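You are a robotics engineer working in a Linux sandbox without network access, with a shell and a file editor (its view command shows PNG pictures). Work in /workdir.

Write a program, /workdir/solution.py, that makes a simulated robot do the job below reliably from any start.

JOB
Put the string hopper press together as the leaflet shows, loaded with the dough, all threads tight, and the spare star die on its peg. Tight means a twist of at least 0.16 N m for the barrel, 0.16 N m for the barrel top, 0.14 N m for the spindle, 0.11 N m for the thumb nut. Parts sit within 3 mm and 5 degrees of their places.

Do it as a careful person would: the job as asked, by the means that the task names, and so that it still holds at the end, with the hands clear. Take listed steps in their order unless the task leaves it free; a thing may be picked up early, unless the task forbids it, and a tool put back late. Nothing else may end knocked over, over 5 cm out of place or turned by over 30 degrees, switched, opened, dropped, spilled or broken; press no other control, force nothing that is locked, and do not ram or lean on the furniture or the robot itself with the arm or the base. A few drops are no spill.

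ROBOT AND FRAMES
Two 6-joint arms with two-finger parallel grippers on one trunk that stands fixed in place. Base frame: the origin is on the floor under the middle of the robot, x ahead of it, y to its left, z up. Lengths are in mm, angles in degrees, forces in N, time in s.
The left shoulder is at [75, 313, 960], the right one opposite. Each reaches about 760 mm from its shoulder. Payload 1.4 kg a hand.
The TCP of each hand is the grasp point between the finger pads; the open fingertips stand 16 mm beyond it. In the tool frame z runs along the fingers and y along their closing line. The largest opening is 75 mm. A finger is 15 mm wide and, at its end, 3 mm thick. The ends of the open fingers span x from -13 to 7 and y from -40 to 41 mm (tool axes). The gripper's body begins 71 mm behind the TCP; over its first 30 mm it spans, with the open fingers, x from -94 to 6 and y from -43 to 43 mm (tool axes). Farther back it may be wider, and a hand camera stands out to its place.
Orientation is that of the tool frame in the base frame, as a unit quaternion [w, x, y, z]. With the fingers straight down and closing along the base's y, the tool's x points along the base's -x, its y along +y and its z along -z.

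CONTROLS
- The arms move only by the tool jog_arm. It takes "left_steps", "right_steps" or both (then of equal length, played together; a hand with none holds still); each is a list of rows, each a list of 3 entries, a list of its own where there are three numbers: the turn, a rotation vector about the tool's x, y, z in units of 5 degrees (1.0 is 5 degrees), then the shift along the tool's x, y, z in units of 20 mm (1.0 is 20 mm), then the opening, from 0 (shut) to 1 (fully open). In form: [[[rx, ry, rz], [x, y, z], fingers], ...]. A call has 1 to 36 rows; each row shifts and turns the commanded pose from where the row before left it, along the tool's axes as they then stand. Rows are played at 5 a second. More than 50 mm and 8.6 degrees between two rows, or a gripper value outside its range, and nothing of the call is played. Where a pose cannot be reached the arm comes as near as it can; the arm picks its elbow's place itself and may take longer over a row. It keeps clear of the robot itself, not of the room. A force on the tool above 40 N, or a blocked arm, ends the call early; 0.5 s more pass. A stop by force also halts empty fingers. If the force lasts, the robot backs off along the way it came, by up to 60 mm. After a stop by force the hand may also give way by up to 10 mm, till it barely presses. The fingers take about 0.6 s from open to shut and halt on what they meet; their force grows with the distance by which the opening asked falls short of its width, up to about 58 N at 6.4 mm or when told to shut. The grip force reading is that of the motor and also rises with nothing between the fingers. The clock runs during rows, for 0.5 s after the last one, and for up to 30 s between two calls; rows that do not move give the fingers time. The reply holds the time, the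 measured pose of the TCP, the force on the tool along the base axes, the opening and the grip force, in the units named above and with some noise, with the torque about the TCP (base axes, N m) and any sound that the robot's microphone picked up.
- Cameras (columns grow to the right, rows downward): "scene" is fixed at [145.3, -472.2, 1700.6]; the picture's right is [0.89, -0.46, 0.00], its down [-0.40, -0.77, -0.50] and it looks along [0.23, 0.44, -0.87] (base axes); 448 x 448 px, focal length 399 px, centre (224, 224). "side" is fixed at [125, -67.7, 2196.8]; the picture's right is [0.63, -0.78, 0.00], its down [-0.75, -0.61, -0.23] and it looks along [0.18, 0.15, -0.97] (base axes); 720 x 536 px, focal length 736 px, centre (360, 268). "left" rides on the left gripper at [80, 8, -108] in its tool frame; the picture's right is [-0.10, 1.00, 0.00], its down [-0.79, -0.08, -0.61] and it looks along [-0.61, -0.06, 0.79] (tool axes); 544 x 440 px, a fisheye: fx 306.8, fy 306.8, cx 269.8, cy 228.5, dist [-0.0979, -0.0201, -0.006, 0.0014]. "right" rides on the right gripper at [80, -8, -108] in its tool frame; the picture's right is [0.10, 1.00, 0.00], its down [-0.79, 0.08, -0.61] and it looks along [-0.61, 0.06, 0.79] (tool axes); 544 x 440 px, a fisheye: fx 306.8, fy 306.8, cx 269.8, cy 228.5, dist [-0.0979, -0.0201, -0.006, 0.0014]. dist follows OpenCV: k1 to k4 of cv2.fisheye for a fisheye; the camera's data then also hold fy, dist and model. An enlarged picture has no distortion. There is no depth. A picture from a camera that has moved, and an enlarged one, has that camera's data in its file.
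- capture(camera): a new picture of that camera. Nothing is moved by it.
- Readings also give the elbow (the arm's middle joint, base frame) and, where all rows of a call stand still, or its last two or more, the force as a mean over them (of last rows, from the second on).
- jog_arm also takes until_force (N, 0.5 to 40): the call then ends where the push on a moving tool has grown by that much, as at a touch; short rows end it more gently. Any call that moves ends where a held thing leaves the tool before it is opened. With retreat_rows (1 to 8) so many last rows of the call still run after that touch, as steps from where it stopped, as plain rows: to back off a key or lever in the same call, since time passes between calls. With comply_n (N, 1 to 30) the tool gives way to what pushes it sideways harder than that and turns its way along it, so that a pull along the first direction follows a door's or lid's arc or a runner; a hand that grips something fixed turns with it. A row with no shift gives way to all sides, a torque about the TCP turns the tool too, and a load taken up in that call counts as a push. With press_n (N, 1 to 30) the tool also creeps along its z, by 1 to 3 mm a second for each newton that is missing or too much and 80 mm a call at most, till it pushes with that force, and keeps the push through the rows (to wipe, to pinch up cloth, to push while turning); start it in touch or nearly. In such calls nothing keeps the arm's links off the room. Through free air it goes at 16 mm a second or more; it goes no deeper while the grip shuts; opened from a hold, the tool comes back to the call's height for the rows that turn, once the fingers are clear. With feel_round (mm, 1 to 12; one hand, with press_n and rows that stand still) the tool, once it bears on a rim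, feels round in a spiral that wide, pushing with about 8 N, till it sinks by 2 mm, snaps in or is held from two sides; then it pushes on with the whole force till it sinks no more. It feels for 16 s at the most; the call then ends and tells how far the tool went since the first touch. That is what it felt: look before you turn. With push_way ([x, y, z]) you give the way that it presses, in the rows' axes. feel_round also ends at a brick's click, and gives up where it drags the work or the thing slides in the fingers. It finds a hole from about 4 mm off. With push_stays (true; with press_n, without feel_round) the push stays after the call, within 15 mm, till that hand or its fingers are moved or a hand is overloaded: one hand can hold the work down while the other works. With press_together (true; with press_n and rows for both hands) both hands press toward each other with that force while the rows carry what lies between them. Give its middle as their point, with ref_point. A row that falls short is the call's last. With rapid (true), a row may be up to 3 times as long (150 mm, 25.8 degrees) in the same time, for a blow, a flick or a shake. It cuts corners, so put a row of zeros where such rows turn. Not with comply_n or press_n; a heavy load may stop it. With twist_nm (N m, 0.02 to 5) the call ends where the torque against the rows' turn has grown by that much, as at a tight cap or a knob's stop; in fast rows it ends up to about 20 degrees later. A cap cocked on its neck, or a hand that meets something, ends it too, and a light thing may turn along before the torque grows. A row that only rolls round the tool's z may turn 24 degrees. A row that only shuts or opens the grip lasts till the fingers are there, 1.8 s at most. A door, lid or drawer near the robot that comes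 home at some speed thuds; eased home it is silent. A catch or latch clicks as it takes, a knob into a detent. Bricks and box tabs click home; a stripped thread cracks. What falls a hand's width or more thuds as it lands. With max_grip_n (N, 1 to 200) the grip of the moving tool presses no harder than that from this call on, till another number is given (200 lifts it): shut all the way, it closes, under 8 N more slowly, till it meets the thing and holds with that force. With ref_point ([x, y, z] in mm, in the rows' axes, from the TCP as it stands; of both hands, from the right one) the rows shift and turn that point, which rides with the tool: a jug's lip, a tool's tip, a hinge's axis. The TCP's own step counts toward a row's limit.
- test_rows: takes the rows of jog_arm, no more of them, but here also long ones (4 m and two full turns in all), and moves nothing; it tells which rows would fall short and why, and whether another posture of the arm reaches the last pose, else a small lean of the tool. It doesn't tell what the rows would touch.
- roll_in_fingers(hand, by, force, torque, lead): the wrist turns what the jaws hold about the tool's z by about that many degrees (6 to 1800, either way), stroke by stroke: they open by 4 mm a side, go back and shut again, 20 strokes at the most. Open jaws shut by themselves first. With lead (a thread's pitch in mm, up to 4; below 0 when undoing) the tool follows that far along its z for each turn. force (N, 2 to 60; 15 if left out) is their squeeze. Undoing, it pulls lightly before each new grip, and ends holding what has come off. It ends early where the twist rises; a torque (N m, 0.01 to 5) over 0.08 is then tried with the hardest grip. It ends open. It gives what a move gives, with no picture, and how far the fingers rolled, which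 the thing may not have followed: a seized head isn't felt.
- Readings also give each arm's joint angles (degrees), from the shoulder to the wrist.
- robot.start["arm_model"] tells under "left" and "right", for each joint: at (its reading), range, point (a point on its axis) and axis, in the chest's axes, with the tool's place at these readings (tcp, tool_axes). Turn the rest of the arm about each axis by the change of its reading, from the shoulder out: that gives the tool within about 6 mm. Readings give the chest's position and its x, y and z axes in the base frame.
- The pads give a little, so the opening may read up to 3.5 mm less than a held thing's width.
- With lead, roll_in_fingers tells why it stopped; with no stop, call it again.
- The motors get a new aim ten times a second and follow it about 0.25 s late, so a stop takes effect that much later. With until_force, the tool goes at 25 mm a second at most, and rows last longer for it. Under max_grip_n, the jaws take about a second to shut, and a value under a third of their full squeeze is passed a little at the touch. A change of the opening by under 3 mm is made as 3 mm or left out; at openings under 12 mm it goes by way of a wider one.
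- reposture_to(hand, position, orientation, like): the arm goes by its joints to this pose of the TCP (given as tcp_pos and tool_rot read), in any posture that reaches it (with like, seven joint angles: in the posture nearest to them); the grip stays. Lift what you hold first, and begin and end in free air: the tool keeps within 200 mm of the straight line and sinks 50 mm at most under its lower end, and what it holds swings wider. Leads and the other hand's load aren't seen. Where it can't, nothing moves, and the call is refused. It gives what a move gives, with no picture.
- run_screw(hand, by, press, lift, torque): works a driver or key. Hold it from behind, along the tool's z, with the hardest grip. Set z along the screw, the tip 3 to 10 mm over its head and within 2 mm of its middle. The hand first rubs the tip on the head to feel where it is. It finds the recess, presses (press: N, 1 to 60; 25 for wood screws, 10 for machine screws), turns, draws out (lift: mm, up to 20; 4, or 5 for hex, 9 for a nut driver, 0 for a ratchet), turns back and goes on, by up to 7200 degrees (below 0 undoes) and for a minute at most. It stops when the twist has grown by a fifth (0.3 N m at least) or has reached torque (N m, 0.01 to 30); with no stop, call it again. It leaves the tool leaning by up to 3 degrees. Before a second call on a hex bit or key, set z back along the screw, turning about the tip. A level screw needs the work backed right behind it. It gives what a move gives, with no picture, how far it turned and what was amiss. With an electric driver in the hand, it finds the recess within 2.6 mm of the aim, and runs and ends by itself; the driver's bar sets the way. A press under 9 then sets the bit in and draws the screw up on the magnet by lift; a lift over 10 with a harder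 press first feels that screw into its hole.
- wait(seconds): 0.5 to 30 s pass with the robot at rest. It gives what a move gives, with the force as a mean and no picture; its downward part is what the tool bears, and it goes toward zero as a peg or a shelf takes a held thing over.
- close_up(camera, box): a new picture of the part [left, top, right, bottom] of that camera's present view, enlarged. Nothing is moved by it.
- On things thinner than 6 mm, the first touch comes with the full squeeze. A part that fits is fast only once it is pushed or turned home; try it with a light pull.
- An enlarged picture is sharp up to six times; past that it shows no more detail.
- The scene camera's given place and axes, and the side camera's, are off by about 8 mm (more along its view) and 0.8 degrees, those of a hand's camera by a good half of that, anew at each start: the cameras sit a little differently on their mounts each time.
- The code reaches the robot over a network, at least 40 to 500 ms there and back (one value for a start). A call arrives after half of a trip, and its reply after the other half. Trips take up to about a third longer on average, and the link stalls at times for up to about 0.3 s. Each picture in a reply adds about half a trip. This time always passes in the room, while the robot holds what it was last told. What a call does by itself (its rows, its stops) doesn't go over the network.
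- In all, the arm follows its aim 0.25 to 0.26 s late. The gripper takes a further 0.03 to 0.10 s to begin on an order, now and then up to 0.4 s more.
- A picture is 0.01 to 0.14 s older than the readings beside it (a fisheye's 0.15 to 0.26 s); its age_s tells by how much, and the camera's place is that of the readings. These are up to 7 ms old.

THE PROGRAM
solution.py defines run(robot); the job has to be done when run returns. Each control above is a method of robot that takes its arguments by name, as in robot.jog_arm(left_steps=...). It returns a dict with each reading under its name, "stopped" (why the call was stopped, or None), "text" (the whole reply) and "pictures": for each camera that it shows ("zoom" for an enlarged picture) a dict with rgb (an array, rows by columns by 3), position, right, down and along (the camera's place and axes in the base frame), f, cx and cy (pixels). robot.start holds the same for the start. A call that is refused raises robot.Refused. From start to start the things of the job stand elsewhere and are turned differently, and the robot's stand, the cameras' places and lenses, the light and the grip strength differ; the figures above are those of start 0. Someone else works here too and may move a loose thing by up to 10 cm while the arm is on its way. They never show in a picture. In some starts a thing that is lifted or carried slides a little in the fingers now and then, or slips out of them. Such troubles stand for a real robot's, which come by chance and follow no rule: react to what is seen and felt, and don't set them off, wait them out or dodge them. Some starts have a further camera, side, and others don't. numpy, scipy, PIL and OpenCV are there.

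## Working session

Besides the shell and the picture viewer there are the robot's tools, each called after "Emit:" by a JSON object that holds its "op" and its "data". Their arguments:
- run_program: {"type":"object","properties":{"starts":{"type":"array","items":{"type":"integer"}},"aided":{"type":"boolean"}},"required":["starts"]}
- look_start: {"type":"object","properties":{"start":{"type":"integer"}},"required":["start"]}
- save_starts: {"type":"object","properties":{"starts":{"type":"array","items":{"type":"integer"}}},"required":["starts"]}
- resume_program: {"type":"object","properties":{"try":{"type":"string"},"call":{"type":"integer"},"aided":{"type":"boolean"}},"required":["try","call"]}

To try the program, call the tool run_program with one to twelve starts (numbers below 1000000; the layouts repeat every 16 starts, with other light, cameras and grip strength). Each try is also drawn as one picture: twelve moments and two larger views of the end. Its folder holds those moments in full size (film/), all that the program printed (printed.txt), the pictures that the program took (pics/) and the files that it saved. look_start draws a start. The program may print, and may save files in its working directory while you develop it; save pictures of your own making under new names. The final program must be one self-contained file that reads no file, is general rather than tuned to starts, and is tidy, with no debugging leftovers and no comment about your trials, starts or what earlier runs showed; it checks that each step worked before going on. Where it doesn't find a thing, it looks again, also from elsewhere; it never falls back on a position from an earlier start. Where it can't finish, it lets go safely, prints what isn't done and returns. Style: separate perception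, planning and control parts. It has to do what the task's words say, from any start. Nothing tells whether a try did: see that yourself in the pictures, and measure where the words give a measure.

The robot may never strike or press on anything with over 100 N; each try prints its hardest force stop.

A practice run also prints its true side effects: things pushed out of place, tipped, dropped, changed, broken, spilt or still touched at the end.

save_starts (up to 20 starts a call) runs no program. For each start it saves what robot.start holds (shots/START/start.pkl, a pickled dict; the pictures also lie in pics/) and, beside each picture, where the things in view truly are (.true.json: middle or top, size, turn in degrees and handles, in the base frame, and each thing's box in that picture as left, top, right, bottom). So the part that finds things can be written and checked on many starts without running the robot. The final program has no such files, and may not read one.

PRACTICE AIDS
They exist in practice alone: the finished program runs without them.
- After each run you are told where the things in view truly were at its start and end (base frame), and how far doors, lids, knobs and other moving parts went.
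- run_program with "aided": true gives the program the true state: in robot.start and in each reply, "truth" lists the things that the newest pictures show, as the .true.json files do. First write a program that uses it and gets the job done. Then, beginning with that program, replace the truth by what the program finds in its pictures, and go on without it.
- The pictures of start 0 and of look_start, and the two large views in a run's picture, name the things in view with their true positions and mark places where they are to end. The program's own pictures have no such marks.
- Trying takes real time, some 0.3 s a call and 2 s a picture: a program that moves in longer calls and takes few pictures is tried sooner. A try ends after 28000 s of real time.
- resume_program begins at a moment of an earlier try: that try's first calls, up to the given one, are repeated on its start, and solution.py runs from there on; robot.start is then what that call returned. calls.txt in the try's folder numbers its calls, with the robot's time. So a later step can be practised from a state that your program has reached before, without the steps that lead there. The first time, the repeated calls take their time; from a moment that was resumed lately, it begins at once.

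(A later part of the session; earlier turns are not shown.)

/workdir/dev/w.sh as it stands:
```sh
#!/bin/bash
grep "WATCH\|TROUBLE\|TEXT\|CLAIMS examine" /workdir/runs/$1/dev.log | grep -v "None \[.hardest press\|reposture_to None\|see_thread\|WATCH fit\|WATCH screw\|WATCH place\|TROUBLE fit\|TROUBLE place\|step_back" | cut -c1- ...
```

```bash
cd /workdir && head -12 runs/063_start36/dev.log | sed 's/ gap.*f \[/ f [/' | cut -c1-220; dev/w.sh 063_start36 200 | head -14; ls runs/063_start36/pics | head -20 | tr '\n' ' '
```

```text
[95] TEXT wait None ['stops so far: 1, the hardest at 40 N']
[95] l run<<module> t666 tip [326.3 461.  782.1] lag [  0.12  16.91 -19.51  17.75  -7.36 -28.72] mv [ -0.2  -17.85  18.81 -17.11   7.37  28.69] b [0. 0. 0. 0. 0. 0.] f [ 0.1  0.2 -0.1] m [-0.01, -0.01, 0.01]
[96] TEXT reposture_to None ['stops so far: 1, the hardest at 40 N']
[96] l run<run t667 tip [326.2 461.1 782. ] lag [ 0.02 -0.04  0.01 -0.   -0.01  0.01] mv [-0.02  0.04 -0.01  0.    0.01 -0.01] b [0. 0. 0. 0. 0. 0.] f [-0.3  0.   0.6] m [0.03, 0.05, 0.01]
[97] TEXT jog_arm None ['stops so far: 1, the hardest at 40 N']
[97] l relax<travel t668 tip [326.2 461.2 782. ] lag [ 0.01  0.01  0.   -0.   -0.    0.  ] mv [-0.01 -0.01 -0.    0.    0.   -0.  ] b [0. 0. 0. 0. 0. 0.] f [ 0.3 -0.9  1.1] m [-0.03, -0.01, -0.02]
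[98] TEXT jog_arm None ['stops so far: 1, the hardest at 40 N']
[98] l follow<travel t672 tip [449.2 400.2 953.3] lag [ 0.25  0.73 -1.    0.57 -0.23 -0.41] mv [ 16.54  20.82 -76.06  73.93  -0.09   0.05] b [0. 0. 0. 0. 0. 0.] f [-6.4 -0.8 -2.8] m [0.03, -0.05, 0.02]
[99] CLAIMS piston 0.91(11) thumb nut 0.75(10) spindle 0.95(13) star die 0.89(23) brass die 0.69(21) barrel 0.89(14) dough 0.65(23) barrel top 0.76(24) cross handle 0.69(12)
[99] WATCH locate star die  off [ 76. 329.] z 1 yaw -98 tilt 22 stand [381. 141.] 20 
[100] TEXT reposture_to None ['stops so far: 1, the hardest at 40 N']
[100] l relax<travel t674 tip [449.7 400.6 953.7] lag [ 0.01  0.    0.09  0.05 -0.08 -0.06] mv [-0.01 -0.   -0.09 -0.05  0.08  0.06] b [0. 0. 0. 0. 0. 0.] f [0.7 0.7 0.2] m [-0.01, 0.01, -0.01]
[95] TEXT wait None ['stops so far: 1, the hardest at 40 N']
[97] TEXT jog_arm None ['stops so far: 1, the hardest at 40 N']
[98] TEXT jog_arm None ['stops so far: 1, the hardest at 40 N']
[99] WATCH locate star die  off [ 76. 329.] z 1 yaw -98 tilt 22 stand [381. 141.] 20 
[101] TEXT jog_arm None ['stops so far: 1, the hardest at 40 N']
[103] TROUBLE take star die the star die is not where it was ([374.0, 439.0, 734.0], [721.0, 747.0], -78.0, 22)
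[105] TEXT jog_arm None ['stops so far: 1, the hardest at 40 N']
[106] TEXT jog_arm None ['stops so far: 1, the hardest at 40 N']
[108] TEXT jog_arm None ['stops so far: 1, the hardest at 40 N']
[109] WATCH locate star die  off [ 76. 329.] z 1 yaw -98 tilt 22 stand [381. 141.] 20 
[110] TEXT jog_arm None ['stops so far: 1, the hardest at 40 N']
[111] TEXT jog_arm None ['stops so far: 1, the hardest at 40 N']
[113] TROUBLE take star die the star die is not where it was ([374.0, 439.0, 734.0], [721.0, 747.0], -78.0, 22)
[115] TEXT jog_arm None ['stops so far: 1, the hardest at 40 N']
681_left.json 681_left.png 684_zoom.json 684_zoom.png 685_zoom.json 685_zoom.png 691_left.json 691_left.png 694_zoom.json 694_zoom.png 695_zoom.json 695_zoom.png 702_left.json 702_left.png 705_left.json 705_left.png 706_zoom.json 706_zoom.png 709_left.json 709_left.png 
```

```bash
cd /workdir; ls; wc -l src/*.py
```

```text
__pycache__
dev
pics
runs
shots
solution.py
src
start0
    25 src/00_head.py
   307 src/10_geometry.py
   206 src/20_models.py
    41 src/25_chain.py
   262 src/30_fit.py
   167 src/32_search.py
    89 src/34_reckon.py
   275 src/36_world.py
   385 src/40_plan.py
   313 src/50_arm.py
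   583 src/60_job.py
  2653 total
```

```bash
cd /workdir; cat src/60_job.py
```

```text
# ======================================================================
# Control: the job
# ======================================================================

# Looks at the stand from which an arm learns its errors: distance, turn, tilt and roll.
LESSONS = ((290, 0, 10, 0), (250, 55, 5, 0), (330, 25, 30, 12), (250, -55, 5, 0),
           (330, -25, 30, -12), (220, 0, 20, 0))
# Places to look for parts from: ahead, aside of the stand's first place, and the hand's turn.
SURVEY_SPOTS = ((470, 265, 0), (470, 200, 25), (520, 320, -25), (380, 265, 0), (400, 60, 0))
# The tray on which each part is looked for first.
TRAYS = {kind: "left" if kind in (STAR_DIE, BRASS_DIE, DOUGH, TOP) else "right" for kind in PARTS}
ATTEMPTS = 14
DRAG = 11.0             # about what it takes to slide the stand
SCREW_PUSH = 2.0
LAST_STRETCH = 45.0     # the end of a thread, which is turned in small steps
FIRM_TWIST = 1.8 * max(kind.tight for kind in PARTS)


class Job:
    """Does the leaflet's steps one by one, and checks each by sight or by feel."""

    def __init__(self, robot):
        self.robot = robot
        chest = pose(robot.start["chest position"])
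        reckoner = Reckoner({side: Chain(robot.start["arm_model"][side], chest) for side in SIDES})
        self.arms = {side: Arm(robot, side, reckoner) for side in SIDES}
        self.world = World(reckoner)
        self.middle = 0.0       # the y of the stand as it was found, between the two trays
        self.parked = set()
        self.working = self.arms[SIDES[0]]      # the arm that has moved last

    # Getting about

    def travel(self, arm, joints):
        """Takes the arm through free air to a posture."""
        if joints is None:
            raise Trouble("a pose is out of reach")
        self.parked.discard(arm)
        self.working = arm
        arm.relax()
        arm.follow(free_path(self.world, arm, joints))

    @staticmethod
    def slide(arm, goal, speed=12.0, whole=True):
        """Takes the hand straight to a pose."""
        arm.follow(straight_path(arm, goal, whole=whole), speed)

    def park(self, arm):
        yaw = 25 * np.sign(arm.foot[1])
        tip = arm.foot * (1, 1, 0) + 270 * heading(yaw) + UP * (self.world.table + 230)
        if arm not in self.parked:
            self.travel(arm, reach(arm, hand_pose(tip, yaw, 10)))
            self.parked.add(arm)

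    def make_room(self, arm):
        """Takes the other arm out of this one's way."""
        for other in self.arms.values():
            if other is not arm:
                self.park(other)

    def nearer_arm(self):
        return min(self.arms.values(), key=lambda arm: norm(arm.foot - self.world.stand[:3, 3]))

    def back_out(self, arm, distance=30.0):
        """Draws the open hand back along its fingers."""
        self.slide(arm, backed(arm.tool, distance), whole=False)

    # Getting to know the table

    def spot_stand(self):
        """Finds the stand roughly, in the pictures at hand or else from new places."""
        world, pictures = self.world, self.robot.start["pictures"]
        frame = world.find_stand(
            *(View(picture) for name, picture in pictures.items() if name not in SIDES),
            *(arm.place_view(View(pictures[side])) for side, arm in self.arms.items()))
        for arm in self.arms.values():
            if frame is None:
                self.travel(arm, vantage(world, arm, np.array([480, 0, world.table]), 400))
                frame = world.find_stand(arm.look())
                self.park(arm)
        if frame is None:
            raise Trouble("the stand is not to be seen")
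        world.reckoner.put_stand(frame)

    def see_press(self, arm, points, doubted=None, slide=4.0):
        """Looks at the press and corrects the hand's pose by it, searching for it if need be."""
        world = self.world
        view = arm.look(points if not arm.held else np.vstack([points, *arm.load().hulls()]))
        if arm.held and not fit_hold(arm, view, [world.press()]):
            raise Trouble(f"the {arm.held.name} is not to be seen in the hand")
        if world.fix_hand(arm, view, doubted, slide):
            return view
        view = arm.look() if view.dist is None else view
        if world.fix_hand(arm, view, doubted, slide, world.find_stand(view)):
            return view
        raise Trouble("the stand is not to be seen")

    def learn_arm(self, arm):
        """Looks at the stand from several sides, which shows the arm's and the camera's errors."""
        world, mounted, learnt = self.world, False, 0
        fingers = np.vstack([finger_cut(i, FULL_GAP, side) for i in (0, 1) for side in (-1, 1)])
        arm.asked_gap = FULL_GAP
        self.make_room(arm)
        for distance, *stance in LESSONS:
            with suppress(Trouble):
                plate = apply(world.stand, (PLATE[0], 0, 30))
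                self.travel(arm, vantage(world, arm, plate, distance, *stance))
                mounted = mounted or fit_camera_mount(arm, arm.look(apply(arm.tool, 1.2 * fingers)))
                if mounted and not learnt:
                    view = arm.look()
                    world.fix_hand(arm, view, slide=20, guess=world.find_stand(view))
                if mounted:
                    corners = np.vstack(world.press().hulls())
                    self.see_press(arm, corners, slide=8 if learnt > 2 else 20)
                    learnt += 1
        if learnt < 3:
            raise Trouble(f"the {arm.side} arm could not be measured")

    def survey(self, arm, kinds, upset=None):
        """Looks over the table from one place after another till these parts are found.

        Doubtful sightings are enlarged, as are those of a part that may have fallen over.
        """
        world, side = self.world, np.sign(arm.foot[1])
        for x, y, turn in SURVEY_SPOTS:
            point = np.array([x, self.middle + side * y, world.table])
            joints = vantage(world, arm, point, 370, side * turn, tilt=5, below=24)
            if joints is None:
                continue
            self.travel(arm, joints)
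            view = arm.look()
            world.map_bare_table(view)
            world.find_parts(view, upset)
            for kind in kinds:
                if kind in world.loose and (kind is upset or not world.knows(kind)):
                    points = around(apply(world.loose[kind], UP * kind.height / 2),
                                    max(kind.radius, kind.height / 2) + 20)
                    if view.shows(points).all() and arm.frame(points):
                        world.examine(arm.look(points), kind, upset)
            if all(map(world.knows, kinds)):
                return

    def look_round(self, arm):
        """Looks at the table before the stand, and at the tray on this arm's side."""
        world = self.world
        self.travel(arm, vantage(world, arm, world.stand[:3, 3] - (110, 0, 0), 370, 0, 0, 0, 20))
        world.map_bare_table(arm.look())
        self.survey(arm, [kind for kind in PARTS if TRAYS[kind] == arm.side])

    def prepare(self):
        self.persist("to find the stand", self.spot_stand)
        self.middle = self.world.stand[1, 3]
        for arm in self.arms.values():
            self.persist(f"to measure the {arm.side} arm", self.learn_arm, arm)
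            self.persist("to find the parts", self.look_round, arm)

    def hover_over_ring(self, arm):
        """Brings the open hand over the stand's ring. Returns its bearing and its tilt."""
        world = self.world
        for _ in range(3):
            tip = apply(world.stand, UP * STAND.grip.height)
            yaws = rate_yaws(arm, tip)
            _, yaw, tilt = min(((*best_yaw(world, arm, tip, yaws, tilt, FULL_GAP, 35), tilt)
                                for tilt in range(10, 50, 5)), key=lambda item: item[0])
            if yaw is None:
                raise Trouble("the stand cannot be reached")
            self.travel(arm, reach(arm, hand_pose(tip + UP * 30, yaw, tilt)))
            self.see_press(arm, around(tip, 70))
            if norm(apply(world.stand, UP * STAND.grip.height) - tip) < 10:
                return yaw, tilt
        raise Trouble("the stand is not where it was")

    def drag_stand(self):
        """Takes the stand by its ring and slides it over the table."""
        world, arm = self.world, self.nearer_arm()
        arm.asked_gap = FULL_GAP
        self.make_room(arm)
        yaw, tilt = self.hover_over_ring(arm)
        shift = plan_drag(world, self.arms)
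        if shift is None:
            return
        # The fingers reach round the ring a little, so that the pull wedges it between them.
        behind = -8 * heading(yaw) * (heading(yaw) @ unit(shift))
        goal = hand_pose(apply(world.stand, UP * STAND.grip.height) + behind, yaw, tilt)
        self.slide(arm, shifted(goal, UP * 6))
        arm.settle(goal, FINGERTIP, across=2, height=1.5)
        if arm.close(STAND.grip):
            grasp = inverse(arm.tool) @ world.stand
            path = straight_path(arm, shifted(arm.tool, shift), 18, whole=False)
            arm.pull(path, DRAG * unit(shift))
            world.reckoner.put_stand(arm.tool @ grasp)
        arm.set_gap(FULL_GAP)
        self.back_out(arm, 40)
        self.see_press(arm, around(apply(world.stand, UP * 40), 90), slide=8)

    def draw_stand_near(self):
        """Slides the stand toward the robot, where both hands can work on it from above."""
        with suppress(Trouble):
            for _ in range(4):
                if plan_drag(self.world, self.arms) is not None:
                    self.persist("to slide the stand", self.drag_stand)

    # Taking a part

    def see_part(self, arm, kind, *slides):
        """Finds a loose part exactly, if it lies within one of these distances of where it was."""
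        points = np.vstack(Group(kind.shapes, self.world.loose[kind]).hulls())
        for slide in slides:
            view = arm.look(np.vstack([points + slide + 3, points - slide - 3]))
            if self.world.fix_part(view, kind, slide):
                return
        self.world.refute(kind)
        raise Trouble(f"the {kind.name} is not where it was")

    def locate(self, kind):
        """Searches the table for a part, however it lies, on its own tray first."""
        for arm in sorted(self.arms.values(), key=lambda arm: arm.side != TRAYS[kind]):
            if not self.world.knows(kind):
                self.make_room(arm)
                self.survey(arm, [kind], kind)
        if kind not in self.world.loose:
            if kind in self.world.homes:    # it may be in the press, which the next attempt checks
                self.world.fitted[kind] = upright(*kind.seat)
            raise Trouble(f"the {kind.name} is not to be seen")

    def take(self, kind, arm, yaw, tilt):
        """Picks a part up."""
        world, grip = self.world, grip_on(kind, self.world.loose[kind])
        hover = hover_height(kind, grip)
        world.tried.append((world.loose[kind][:3, 3], yaw))

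        def grasp(above=0.0):
            return shifted(grasp_pose(kind, world.loose[kind], yaw, tilt), UP * above)

        self.make_room(arm)
        arm.asked_gap = grip.opening
        self.travel(arm, reach(arm, grasp(hover)))
        self.see_part(arm, kind, 10, 40)
        arm.settle(grasp(hover), FINGERTIP, across=3, height=8, lean=3)
        self.slide(arm, grasp(1.0))
        for _ in range(3):
            arm.settle(grasp(), FINGERTIP, across=1.3, height=grip.leeway, rounds=8)
            self.see_part(arm, kind, 3)
            miss = arm.miss(grasp(), FINGERTIP)
            if norm(miss[:2]) < 2.0 and abs(miss[2]) < grip.leeway + 0.5:
                break
        if not arm.close(grip):
            raise Trouble(f"the fingers did not close on the {kind.name}")
        frame = world.remove(kind)
        arm.take_hold(kind, frame)
        place = footing(kind, frame)
        arm.source = place, hand_yaw(arm.tool), tilt if has_fallen(frame) else None
        self.slide(arm, shifted(arm.tool, UP * (35 if kind.holder else 18)), whole=False)

    def put_back(self, arm):
        """Sets the held part down on the table."""
        if not arm.held:
            return
        kind, goal = arm.held, resting_pose(arm, *arm.source)
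        standing = not has_fallen(goal @ arm.hold)
        self.travel(arm, reach(arm, shifted(goal, UP * 35)))
        for level in (26, 1) if kind.holder and standing else (6, 1):
            self.slide(arm, shifted(goal, UP * level), speed=6)
            arm.settle(shifted(goal, UP * level), arm.hold[:3, 3], across=0.8, rounds=8)
        if arm.source[2] is None:
            self.world.restore(kind, righted(goal @ arm.hold))
        self.let_go(arm)

    def let_go(self, arm):
        arm.held = None
        arm.set_gap(arm.grip.width + 10)
        self.back_out(arm)

    # Bringing it to its seat

    def over_seat(self, kind, level):
        """The point over a part's seat at this height from the table."""
        return apply(self.world.stand, (*kind.seat[:2], level))

    def level(self, arm):
        """The height of the held part's underside from the table."""
        return arm.load().position[2] - self.world.table

    def bring(self, arm):
        """Carries the part to some way over its mouth. Returns the hand's bearing there."""
        world, kind = self.world, arm.held
        tilt = hand_tilt(carrying_pose(arm, arm.load().position, hand_yaw(arm.tool)))
        for _ in range(3):
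            point = self.over_seat(kind, kind.mouth + RISE)
            yaw = plan_seating(world, arm, kind, tilt)[1]
            if yaw is None:
                break
            self.travel(arm, reach(arm, carrying_pose(arm, point, yaw)))
            self.see_press(arm, around(self.over_seat(kind, kind.mouth - 20), 70))
            if norm(self.over_seat(kind, kind.mouth + RISE) - point) < 8:
                world.tried.append((point, yaw))
                return yaw
        raise Trouble(f"the {kind.name} cannot be brought to its place")

    def line_up(self, arm, yaw, mouth, above=4.0, falling=False):
        """Holds the part so that sinking, or falling, takes it to a mouth. Tells if it is so."""
        kind = arm.held

        def goal(level):
            way = -UP if falling else arm.sinking(arm.hold[:3, 3])[0]
            return carrying_pose(arm, self.over_seat(kind, mouth) - way * (level - mouth), yaw)

        if abs(self.level(arm) - mouth - above) > 3:
            self.slide(arm, goal(mouth + above + 1))
        for _ in range(5):
            arm.settle(goal(mouth + above), arm.hold[:3, 3], across=2.5, height=1.8, rounds=6)
            level = max(self.level(arm), mouth + 1)
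            arm.settle(goal(level), arm.hold[:3, 3], 0.75 * kind.play, 3, 3, rounds=8)
            self.see_press(arm, around(self.over_seat(kind, mouth), 50), slide=0)
            miss = arm.miss(goal(self.level(arm)), arm.hold[:3, 3])
            if norm(miss[:2]) < kind.play or (self.level(arm) < mouth - 1 and not falling):
                return True
        return False

    def enter(self, arm, yaw, mouth, depth):
        """Lowers the part by some depth into or over a mouth, again and again till it goes."""
        kind = arm.held
        for turn in (0, 0, 4, -4, 8, -8):
            self.line_up(arm, yaw + turn, mouth)
            check(arm.sink(self.level(arm) - mouth + depth + 1.5))
            self.see_press(arm, around(self.over_seat(kind, mouth), 50), slide=0)
            if self.level(arm) < mouth - 0.45 * depth:
                return
            check(arm.sink(-4))
        raise Trouble(f"the {kind.name} does not go in")

    def put_in(self, arm, yaw):
        """Takes the part from over its mouth down to where it is let go or its thread begins."""
        kind = arm.held
        if kind is BRASS_DIE:
            # The fingers cannot follow it into its recess, so it falls the last little way.
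            over_tips = (arm.load().position - apply(arm.tool, FINGERTIP))[2]
            if not self.line_up(arm, yaw, kind.mouth + max(over_tips, 0), 2.5, falling=True):
                raise Trouble(f"the {kind.name} does not come to rest over its recess")
            return
        self.enter(arm, yaw, kind.mouth, min(kind.mouth - kind.release, 6))
        if kind is HANDLE:
            self.enter(arm, yaw, SQUARE_MOUTH, SQUARE_MOUTH - kind.release)
        elif self.level(arm) > kind.release + 2.5:
            point = self.over_seat(kind, kind.release)
            self.slide(arm, carrying_pose(arm, point, hand_yaw(arm.tool)), speed=6)

    def place(self, arm):
        """Puts the held part in, starts its thread if it has one, and lets go."""
        self.put_in(arm, self.bring(arm))
        self.count_in(arm, self.start_thread(arm) if arm.held.pitch else 0.0)
        self.let_go(arm)

    def count_in(self, arm, advance=0.0):
        """Counts the held part as in its seat, or as this far down its thread."""
        kind = arm.held
        level = kind.release - advance if kind.pitch else kind.seat[2]
        facing = yaw_of(inverse(self.world.stand) @ arm.load().pose)
        self.world.fitted[kind] = upright(*kind.seat[:2], level, facing)

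    def confirm(self, arm, kind):
        """Looks whether a part that was let go lies in its seat, from other sides if in doubt."""
        world, point, places = self.world, self.over_seat(kind, kind.release), []
        for turn in (None, 30, -30):
            with suppress(Trouble):
                if turn:
                    self.travel(arm, vantage(world, arm, point, 240, turn, below=6))
                view = self.see_press(arm, around(point, 60), kind)
                place, seated = world.find_in_seat(view, kind)
                if seated:
                    return
                places.append(place)
        if not places:
            raise Trouble("the press is not to be seen")
        world.unseat(kind, next((place for place in places if place is not None), None))
        raise Trouble(f"the {kind.name} is not in its seat")

    # Threads

    def turn(self, arm, aim, angle, pitch=0.0, push=0.0, **options):
        """Turns the hand about the press's axis, from the pose it aims at, along a thread.

        Returns the new aim and the angle that was turned, which is less after a stop.
        """
        def screwed(by):
            return shifted(turned(aim, UP * by, self.world.stand[:3, 3]), UP * by * pitch / 360)

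        angles = np.linspace(0, angle, 2 + int(abs(angle) / 8))
        if arm.swing([screwed(by) for by in angles], push, **options):
            angle = angle / 2 + wrap(hand_yaw(arm.tool) - hand_yaw(aim) - angle / 2)
        return screwed(angle), angle

    def start_thread(self, arm):
        """Gives the held part its first stroke. Returns how far down that takes it."""
        kind = arm.held
        aim = carrying_pose(arm, self.over_seat(kind, kind.release), hand_yaw(arm.tool))
        stroke = max(stroke_range(self.world, arm, aim)[0], -LONGEST_STROKE)
        angle = self.turn(arm, aim, stroke, kind.pitch, SCREW_PUSH, twist_nm=0.15)[1]
        if not arm.feels() or angle > 0.5 * stroke:
            raise Trouble(f"the {kind.name} does not take its thread")
        arm.relax()
        return -angle * kind.pitch / 360

    def grip_point(self, kind):
        return apply(self.world.stand @ self.world.fitted[kind], UP * kind.twirl.height)

    def see_thread(self, arm, kind):
        view = self.see_press(arm, around(self.grip_point(kind) - UP * 20, 60), kind)
        if not self.world.fix_height(view, kind):
            raise Trouble(f"the {kind.name} is not to be seen on its thread")

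    def wind(self, arm, kind, yaw, tilt):
        """Turns the open hand round a part on its thread to a bearing."""
        tip = self.grip_point(kind) + UP * 3 * (kind is NUT)
        now = hand_yaw(arm.tool), hand_tilt(arm.tool)
        straight = outward(arm, tip)
        change = np.array([wrap(yaw - straight) - wrap(now[0] - straight), tilt - now[1]])
        shares = np.linspace(0, 1, 2 + int(norm(change) / 8))
        check(arm.swing([hand_pose(tip, *(now + share * change)) for share in shares]))

    def grip_anew(self, arm, kind, yaw, tilt, look):
        """Winds the open hand back and grips a part on its thread."""
        arm.relax()
        self.wind(arm, kind, yaw, tilt)
        if look:
            self.see_thread(arm, kind)
        arm.settle(hand_pose(self.grip_point(kind), yaw, tilt), FINGERTIP, across=2.5,
                   height=kind.twirl.leeway + 1, lean=3, rounds=4)
        if not arm.close(kind.twirl):
            raise Trouble(f"the fingers did not close on the {kind.name}")

    def tighten(self, arm, kind, stroke, idle):
        """Turns on in small steps till the twist is firm, or as firm as grip and stand allow.

        idle is what the twist reads in free turning. Tells if the part is tight.
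        """
        aim, twists = arm.tool, [0.0]
        while stroke < 0:
            aim, angle = self.turn(arm, aim, -4 if twists[-1] < 0.06 else -2, kind.pitch)
            stroke -= min(angle, -1)
            twists.append(arm.twist - idle)
            reached = np.convolve(twists, (0.5, 0.5), "valid")
            yielding = len(reached) > 8 and reached[-6:].max() < reached[:-6].max() + 0.02
            if reached[-1] > FIRM_TWIST or (yielding and reached.max() > 1.3 * kind.tight):
                self.turn(arm, aim, 1.5, kind.pitch)
                return True
        return False

    def run_down(self, arm, kind, running, tightening):
        """Turns a part down its thread stroke by stroke, and tightens it.

        Each of the two kinds of stroke has a tilt and two end bearings.
        """
        frame, idle = self.world.fitted[kind], []
        for count in range(60):
            left = (frame[2, 3] - kind.seat[2]) * 360 / kind.pitch - LAST_STRETCH
            tilt, low, high = running if left > 10 else tightening
            if left <= 10:
                high = min(high, (low + high) / 2 + 40)
            self.grip_anew(arm, kind, high, tilt, look=count % 4 == 3)
            tight = False
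            if left > 10:
                stroke = max(low - high, -left)
                angle = self.turn(arm, arm.tool, stroke, kind.pitch, twist_nm=0.15)[1]
                frame[2, 3] += angle * kind.pitch / 360
                if angle == stroke:
                    idle.append(arm.twist)
            else:
                tight = self.tighten(arm, kind, low - high, np.median(idle or [0.08]))
            arm.set_gap(kind.twirl.width + 14)
            if tight:
                frame[2, 3] = kind.seat[2]
                return
        raise Trouble(f"the {kind.name} does not get tight")

    def screw_home(self, kind):
        """Screws a part that has taken its thread home with the nearer arm."""
        world, arm, hover = self.world, self.nearer_arm(), hover_height(kind, kind.twirl)
        running, tightening = (plan_strokes(world, arm, self.grip_point(kind), wanted, hover)
                               for wanted in (180, 60))
        stance = outward(arm, self.grip_point(kind)), running[0]
        self.make_room(arm)
        arm.asked_gap = kind.twirl.opening
        self.travel(arm, reach(arm, backed(hand_pose(self.grip_point(kind), *stance), hover)))
        self.see_thread(arm, kind)
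        self.slide(arm, hand_pose(self.grip_point(kind) + UP * 2, *stance))
        self.run_down(arm, kind, running, tightening)
        self.wind(arm, kind, *stance)
        self.back_out(arm, 20)
        self.confirm(arm, kind)
        if kind is SPINDLE:
            world.fix_square(arm.look(around(self.over_seat(kind, HANDLE.seat[2]), 25)))
        with suppress(Trouble):
            self.back_out(arm, hover - 15)

    # The job as a whole

    def step_back(self, arm):
        """Brings the hand into free air after a mishap. A part that is still held stays so."""
        if arm in self.parked:
            return
        arm.relax()
        if arm.held and not arm.feels():
            if norm((arm.load().position - self.over_seat(arm.held, 0))[:2]) < 15:
                self.count_in(arm)      # it may have fallen in, which the next attempt checks
            arm.held = None
        with suppress(Trouble):
            if arm.held:
                arm.mishaps += 1
                rise = np.clip(arm.held.mouth + 10 - self.level(arm), 5, 50)
                self.slide(arm, shifted(arm.tool, UP * rise), whole=False)
            else:
                arm.set_gap(max(arm.asked_gap, arm.gap + 10))
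                self.back_out(arm)

    def persist(self, aim, step, *arguments):
        """Does a step, and after a mishap does it again."""
        for attempt in range(1, ATTEMPTS + 1):
            try:
                return step(*arguments)
            except (Trouble, self.robot.Refused, *MISREADINGS) as trouble:
                print(f"Attempt {attempt} {aim} failed: {trouble}.")
                self.step_back(self.working)
        raise Trouble(f"it was not possible {aim}")

    def get_hold_of(self, kind):
        """Returns the arm that holds a part. After two mishaps the part is taken anew.

        A part that has fallen over is first set up again.
        """
        world, arms = self.world, self.arms.values()
        if self.working.mishaps > 1:
            self.put_back(self.working)
        for _ in range(5):
            if self.working.held:
                return self.working
            if kind not in world.loose:
                self.locate(kind)
            grasp = plan_grasp(world, arms, kind)
            if grasp:
                self.take(kind, *grasp)
            else:
                grasp, release = plan_righting(world, arms, kind)
                self.take(kind, *grasp)
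                self.working.source = release
                self.put_back(self.working)
        raise Trouble(f"the {kind.name} does not stay upright")

    def fit(self, kind):
        """Fits one part, going on from wherever a mishap has left it."""
        placed = kind in self.world.fitted
        if not placed:
            self.place(self.get_hold_of(kind))
        if placed or not kind.pitch:
            self.confirm(self.working, kind)
        if kind.pitch:
            self.screw_home(kind)

    def withdraw(self):
        """Sets down what is still held, and takes the hands clear."""
        for arm in (self.working, *self.arms.values()):
            with suppress(Trouble):
                self.persist("to set a part down", self.put_back, arm)
            with suppress(Trouble):
                self.persist("to take a hand clear", self.park, arm)


def run(robot):
    """Does the job, or as much of it as can be done."""
    job, open_parts = Job(robot), list(PARTS)
    try:
        job.prepare()
        job.draw_stand_near()
        while open_parts:
            job.world.tried.clear()
            job.persist(f"to fit the {open_parts[0].name}", job.fit, open_parts[0])
            del open_parts[0]
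        print("The press is together, and the star die is on its peg.")
    except Trouble as trouble:
        print(f"Stopped: {trouble}. Not done:", ", ".join(kind.name for kind in open_parts))
    job.withdraw()
```

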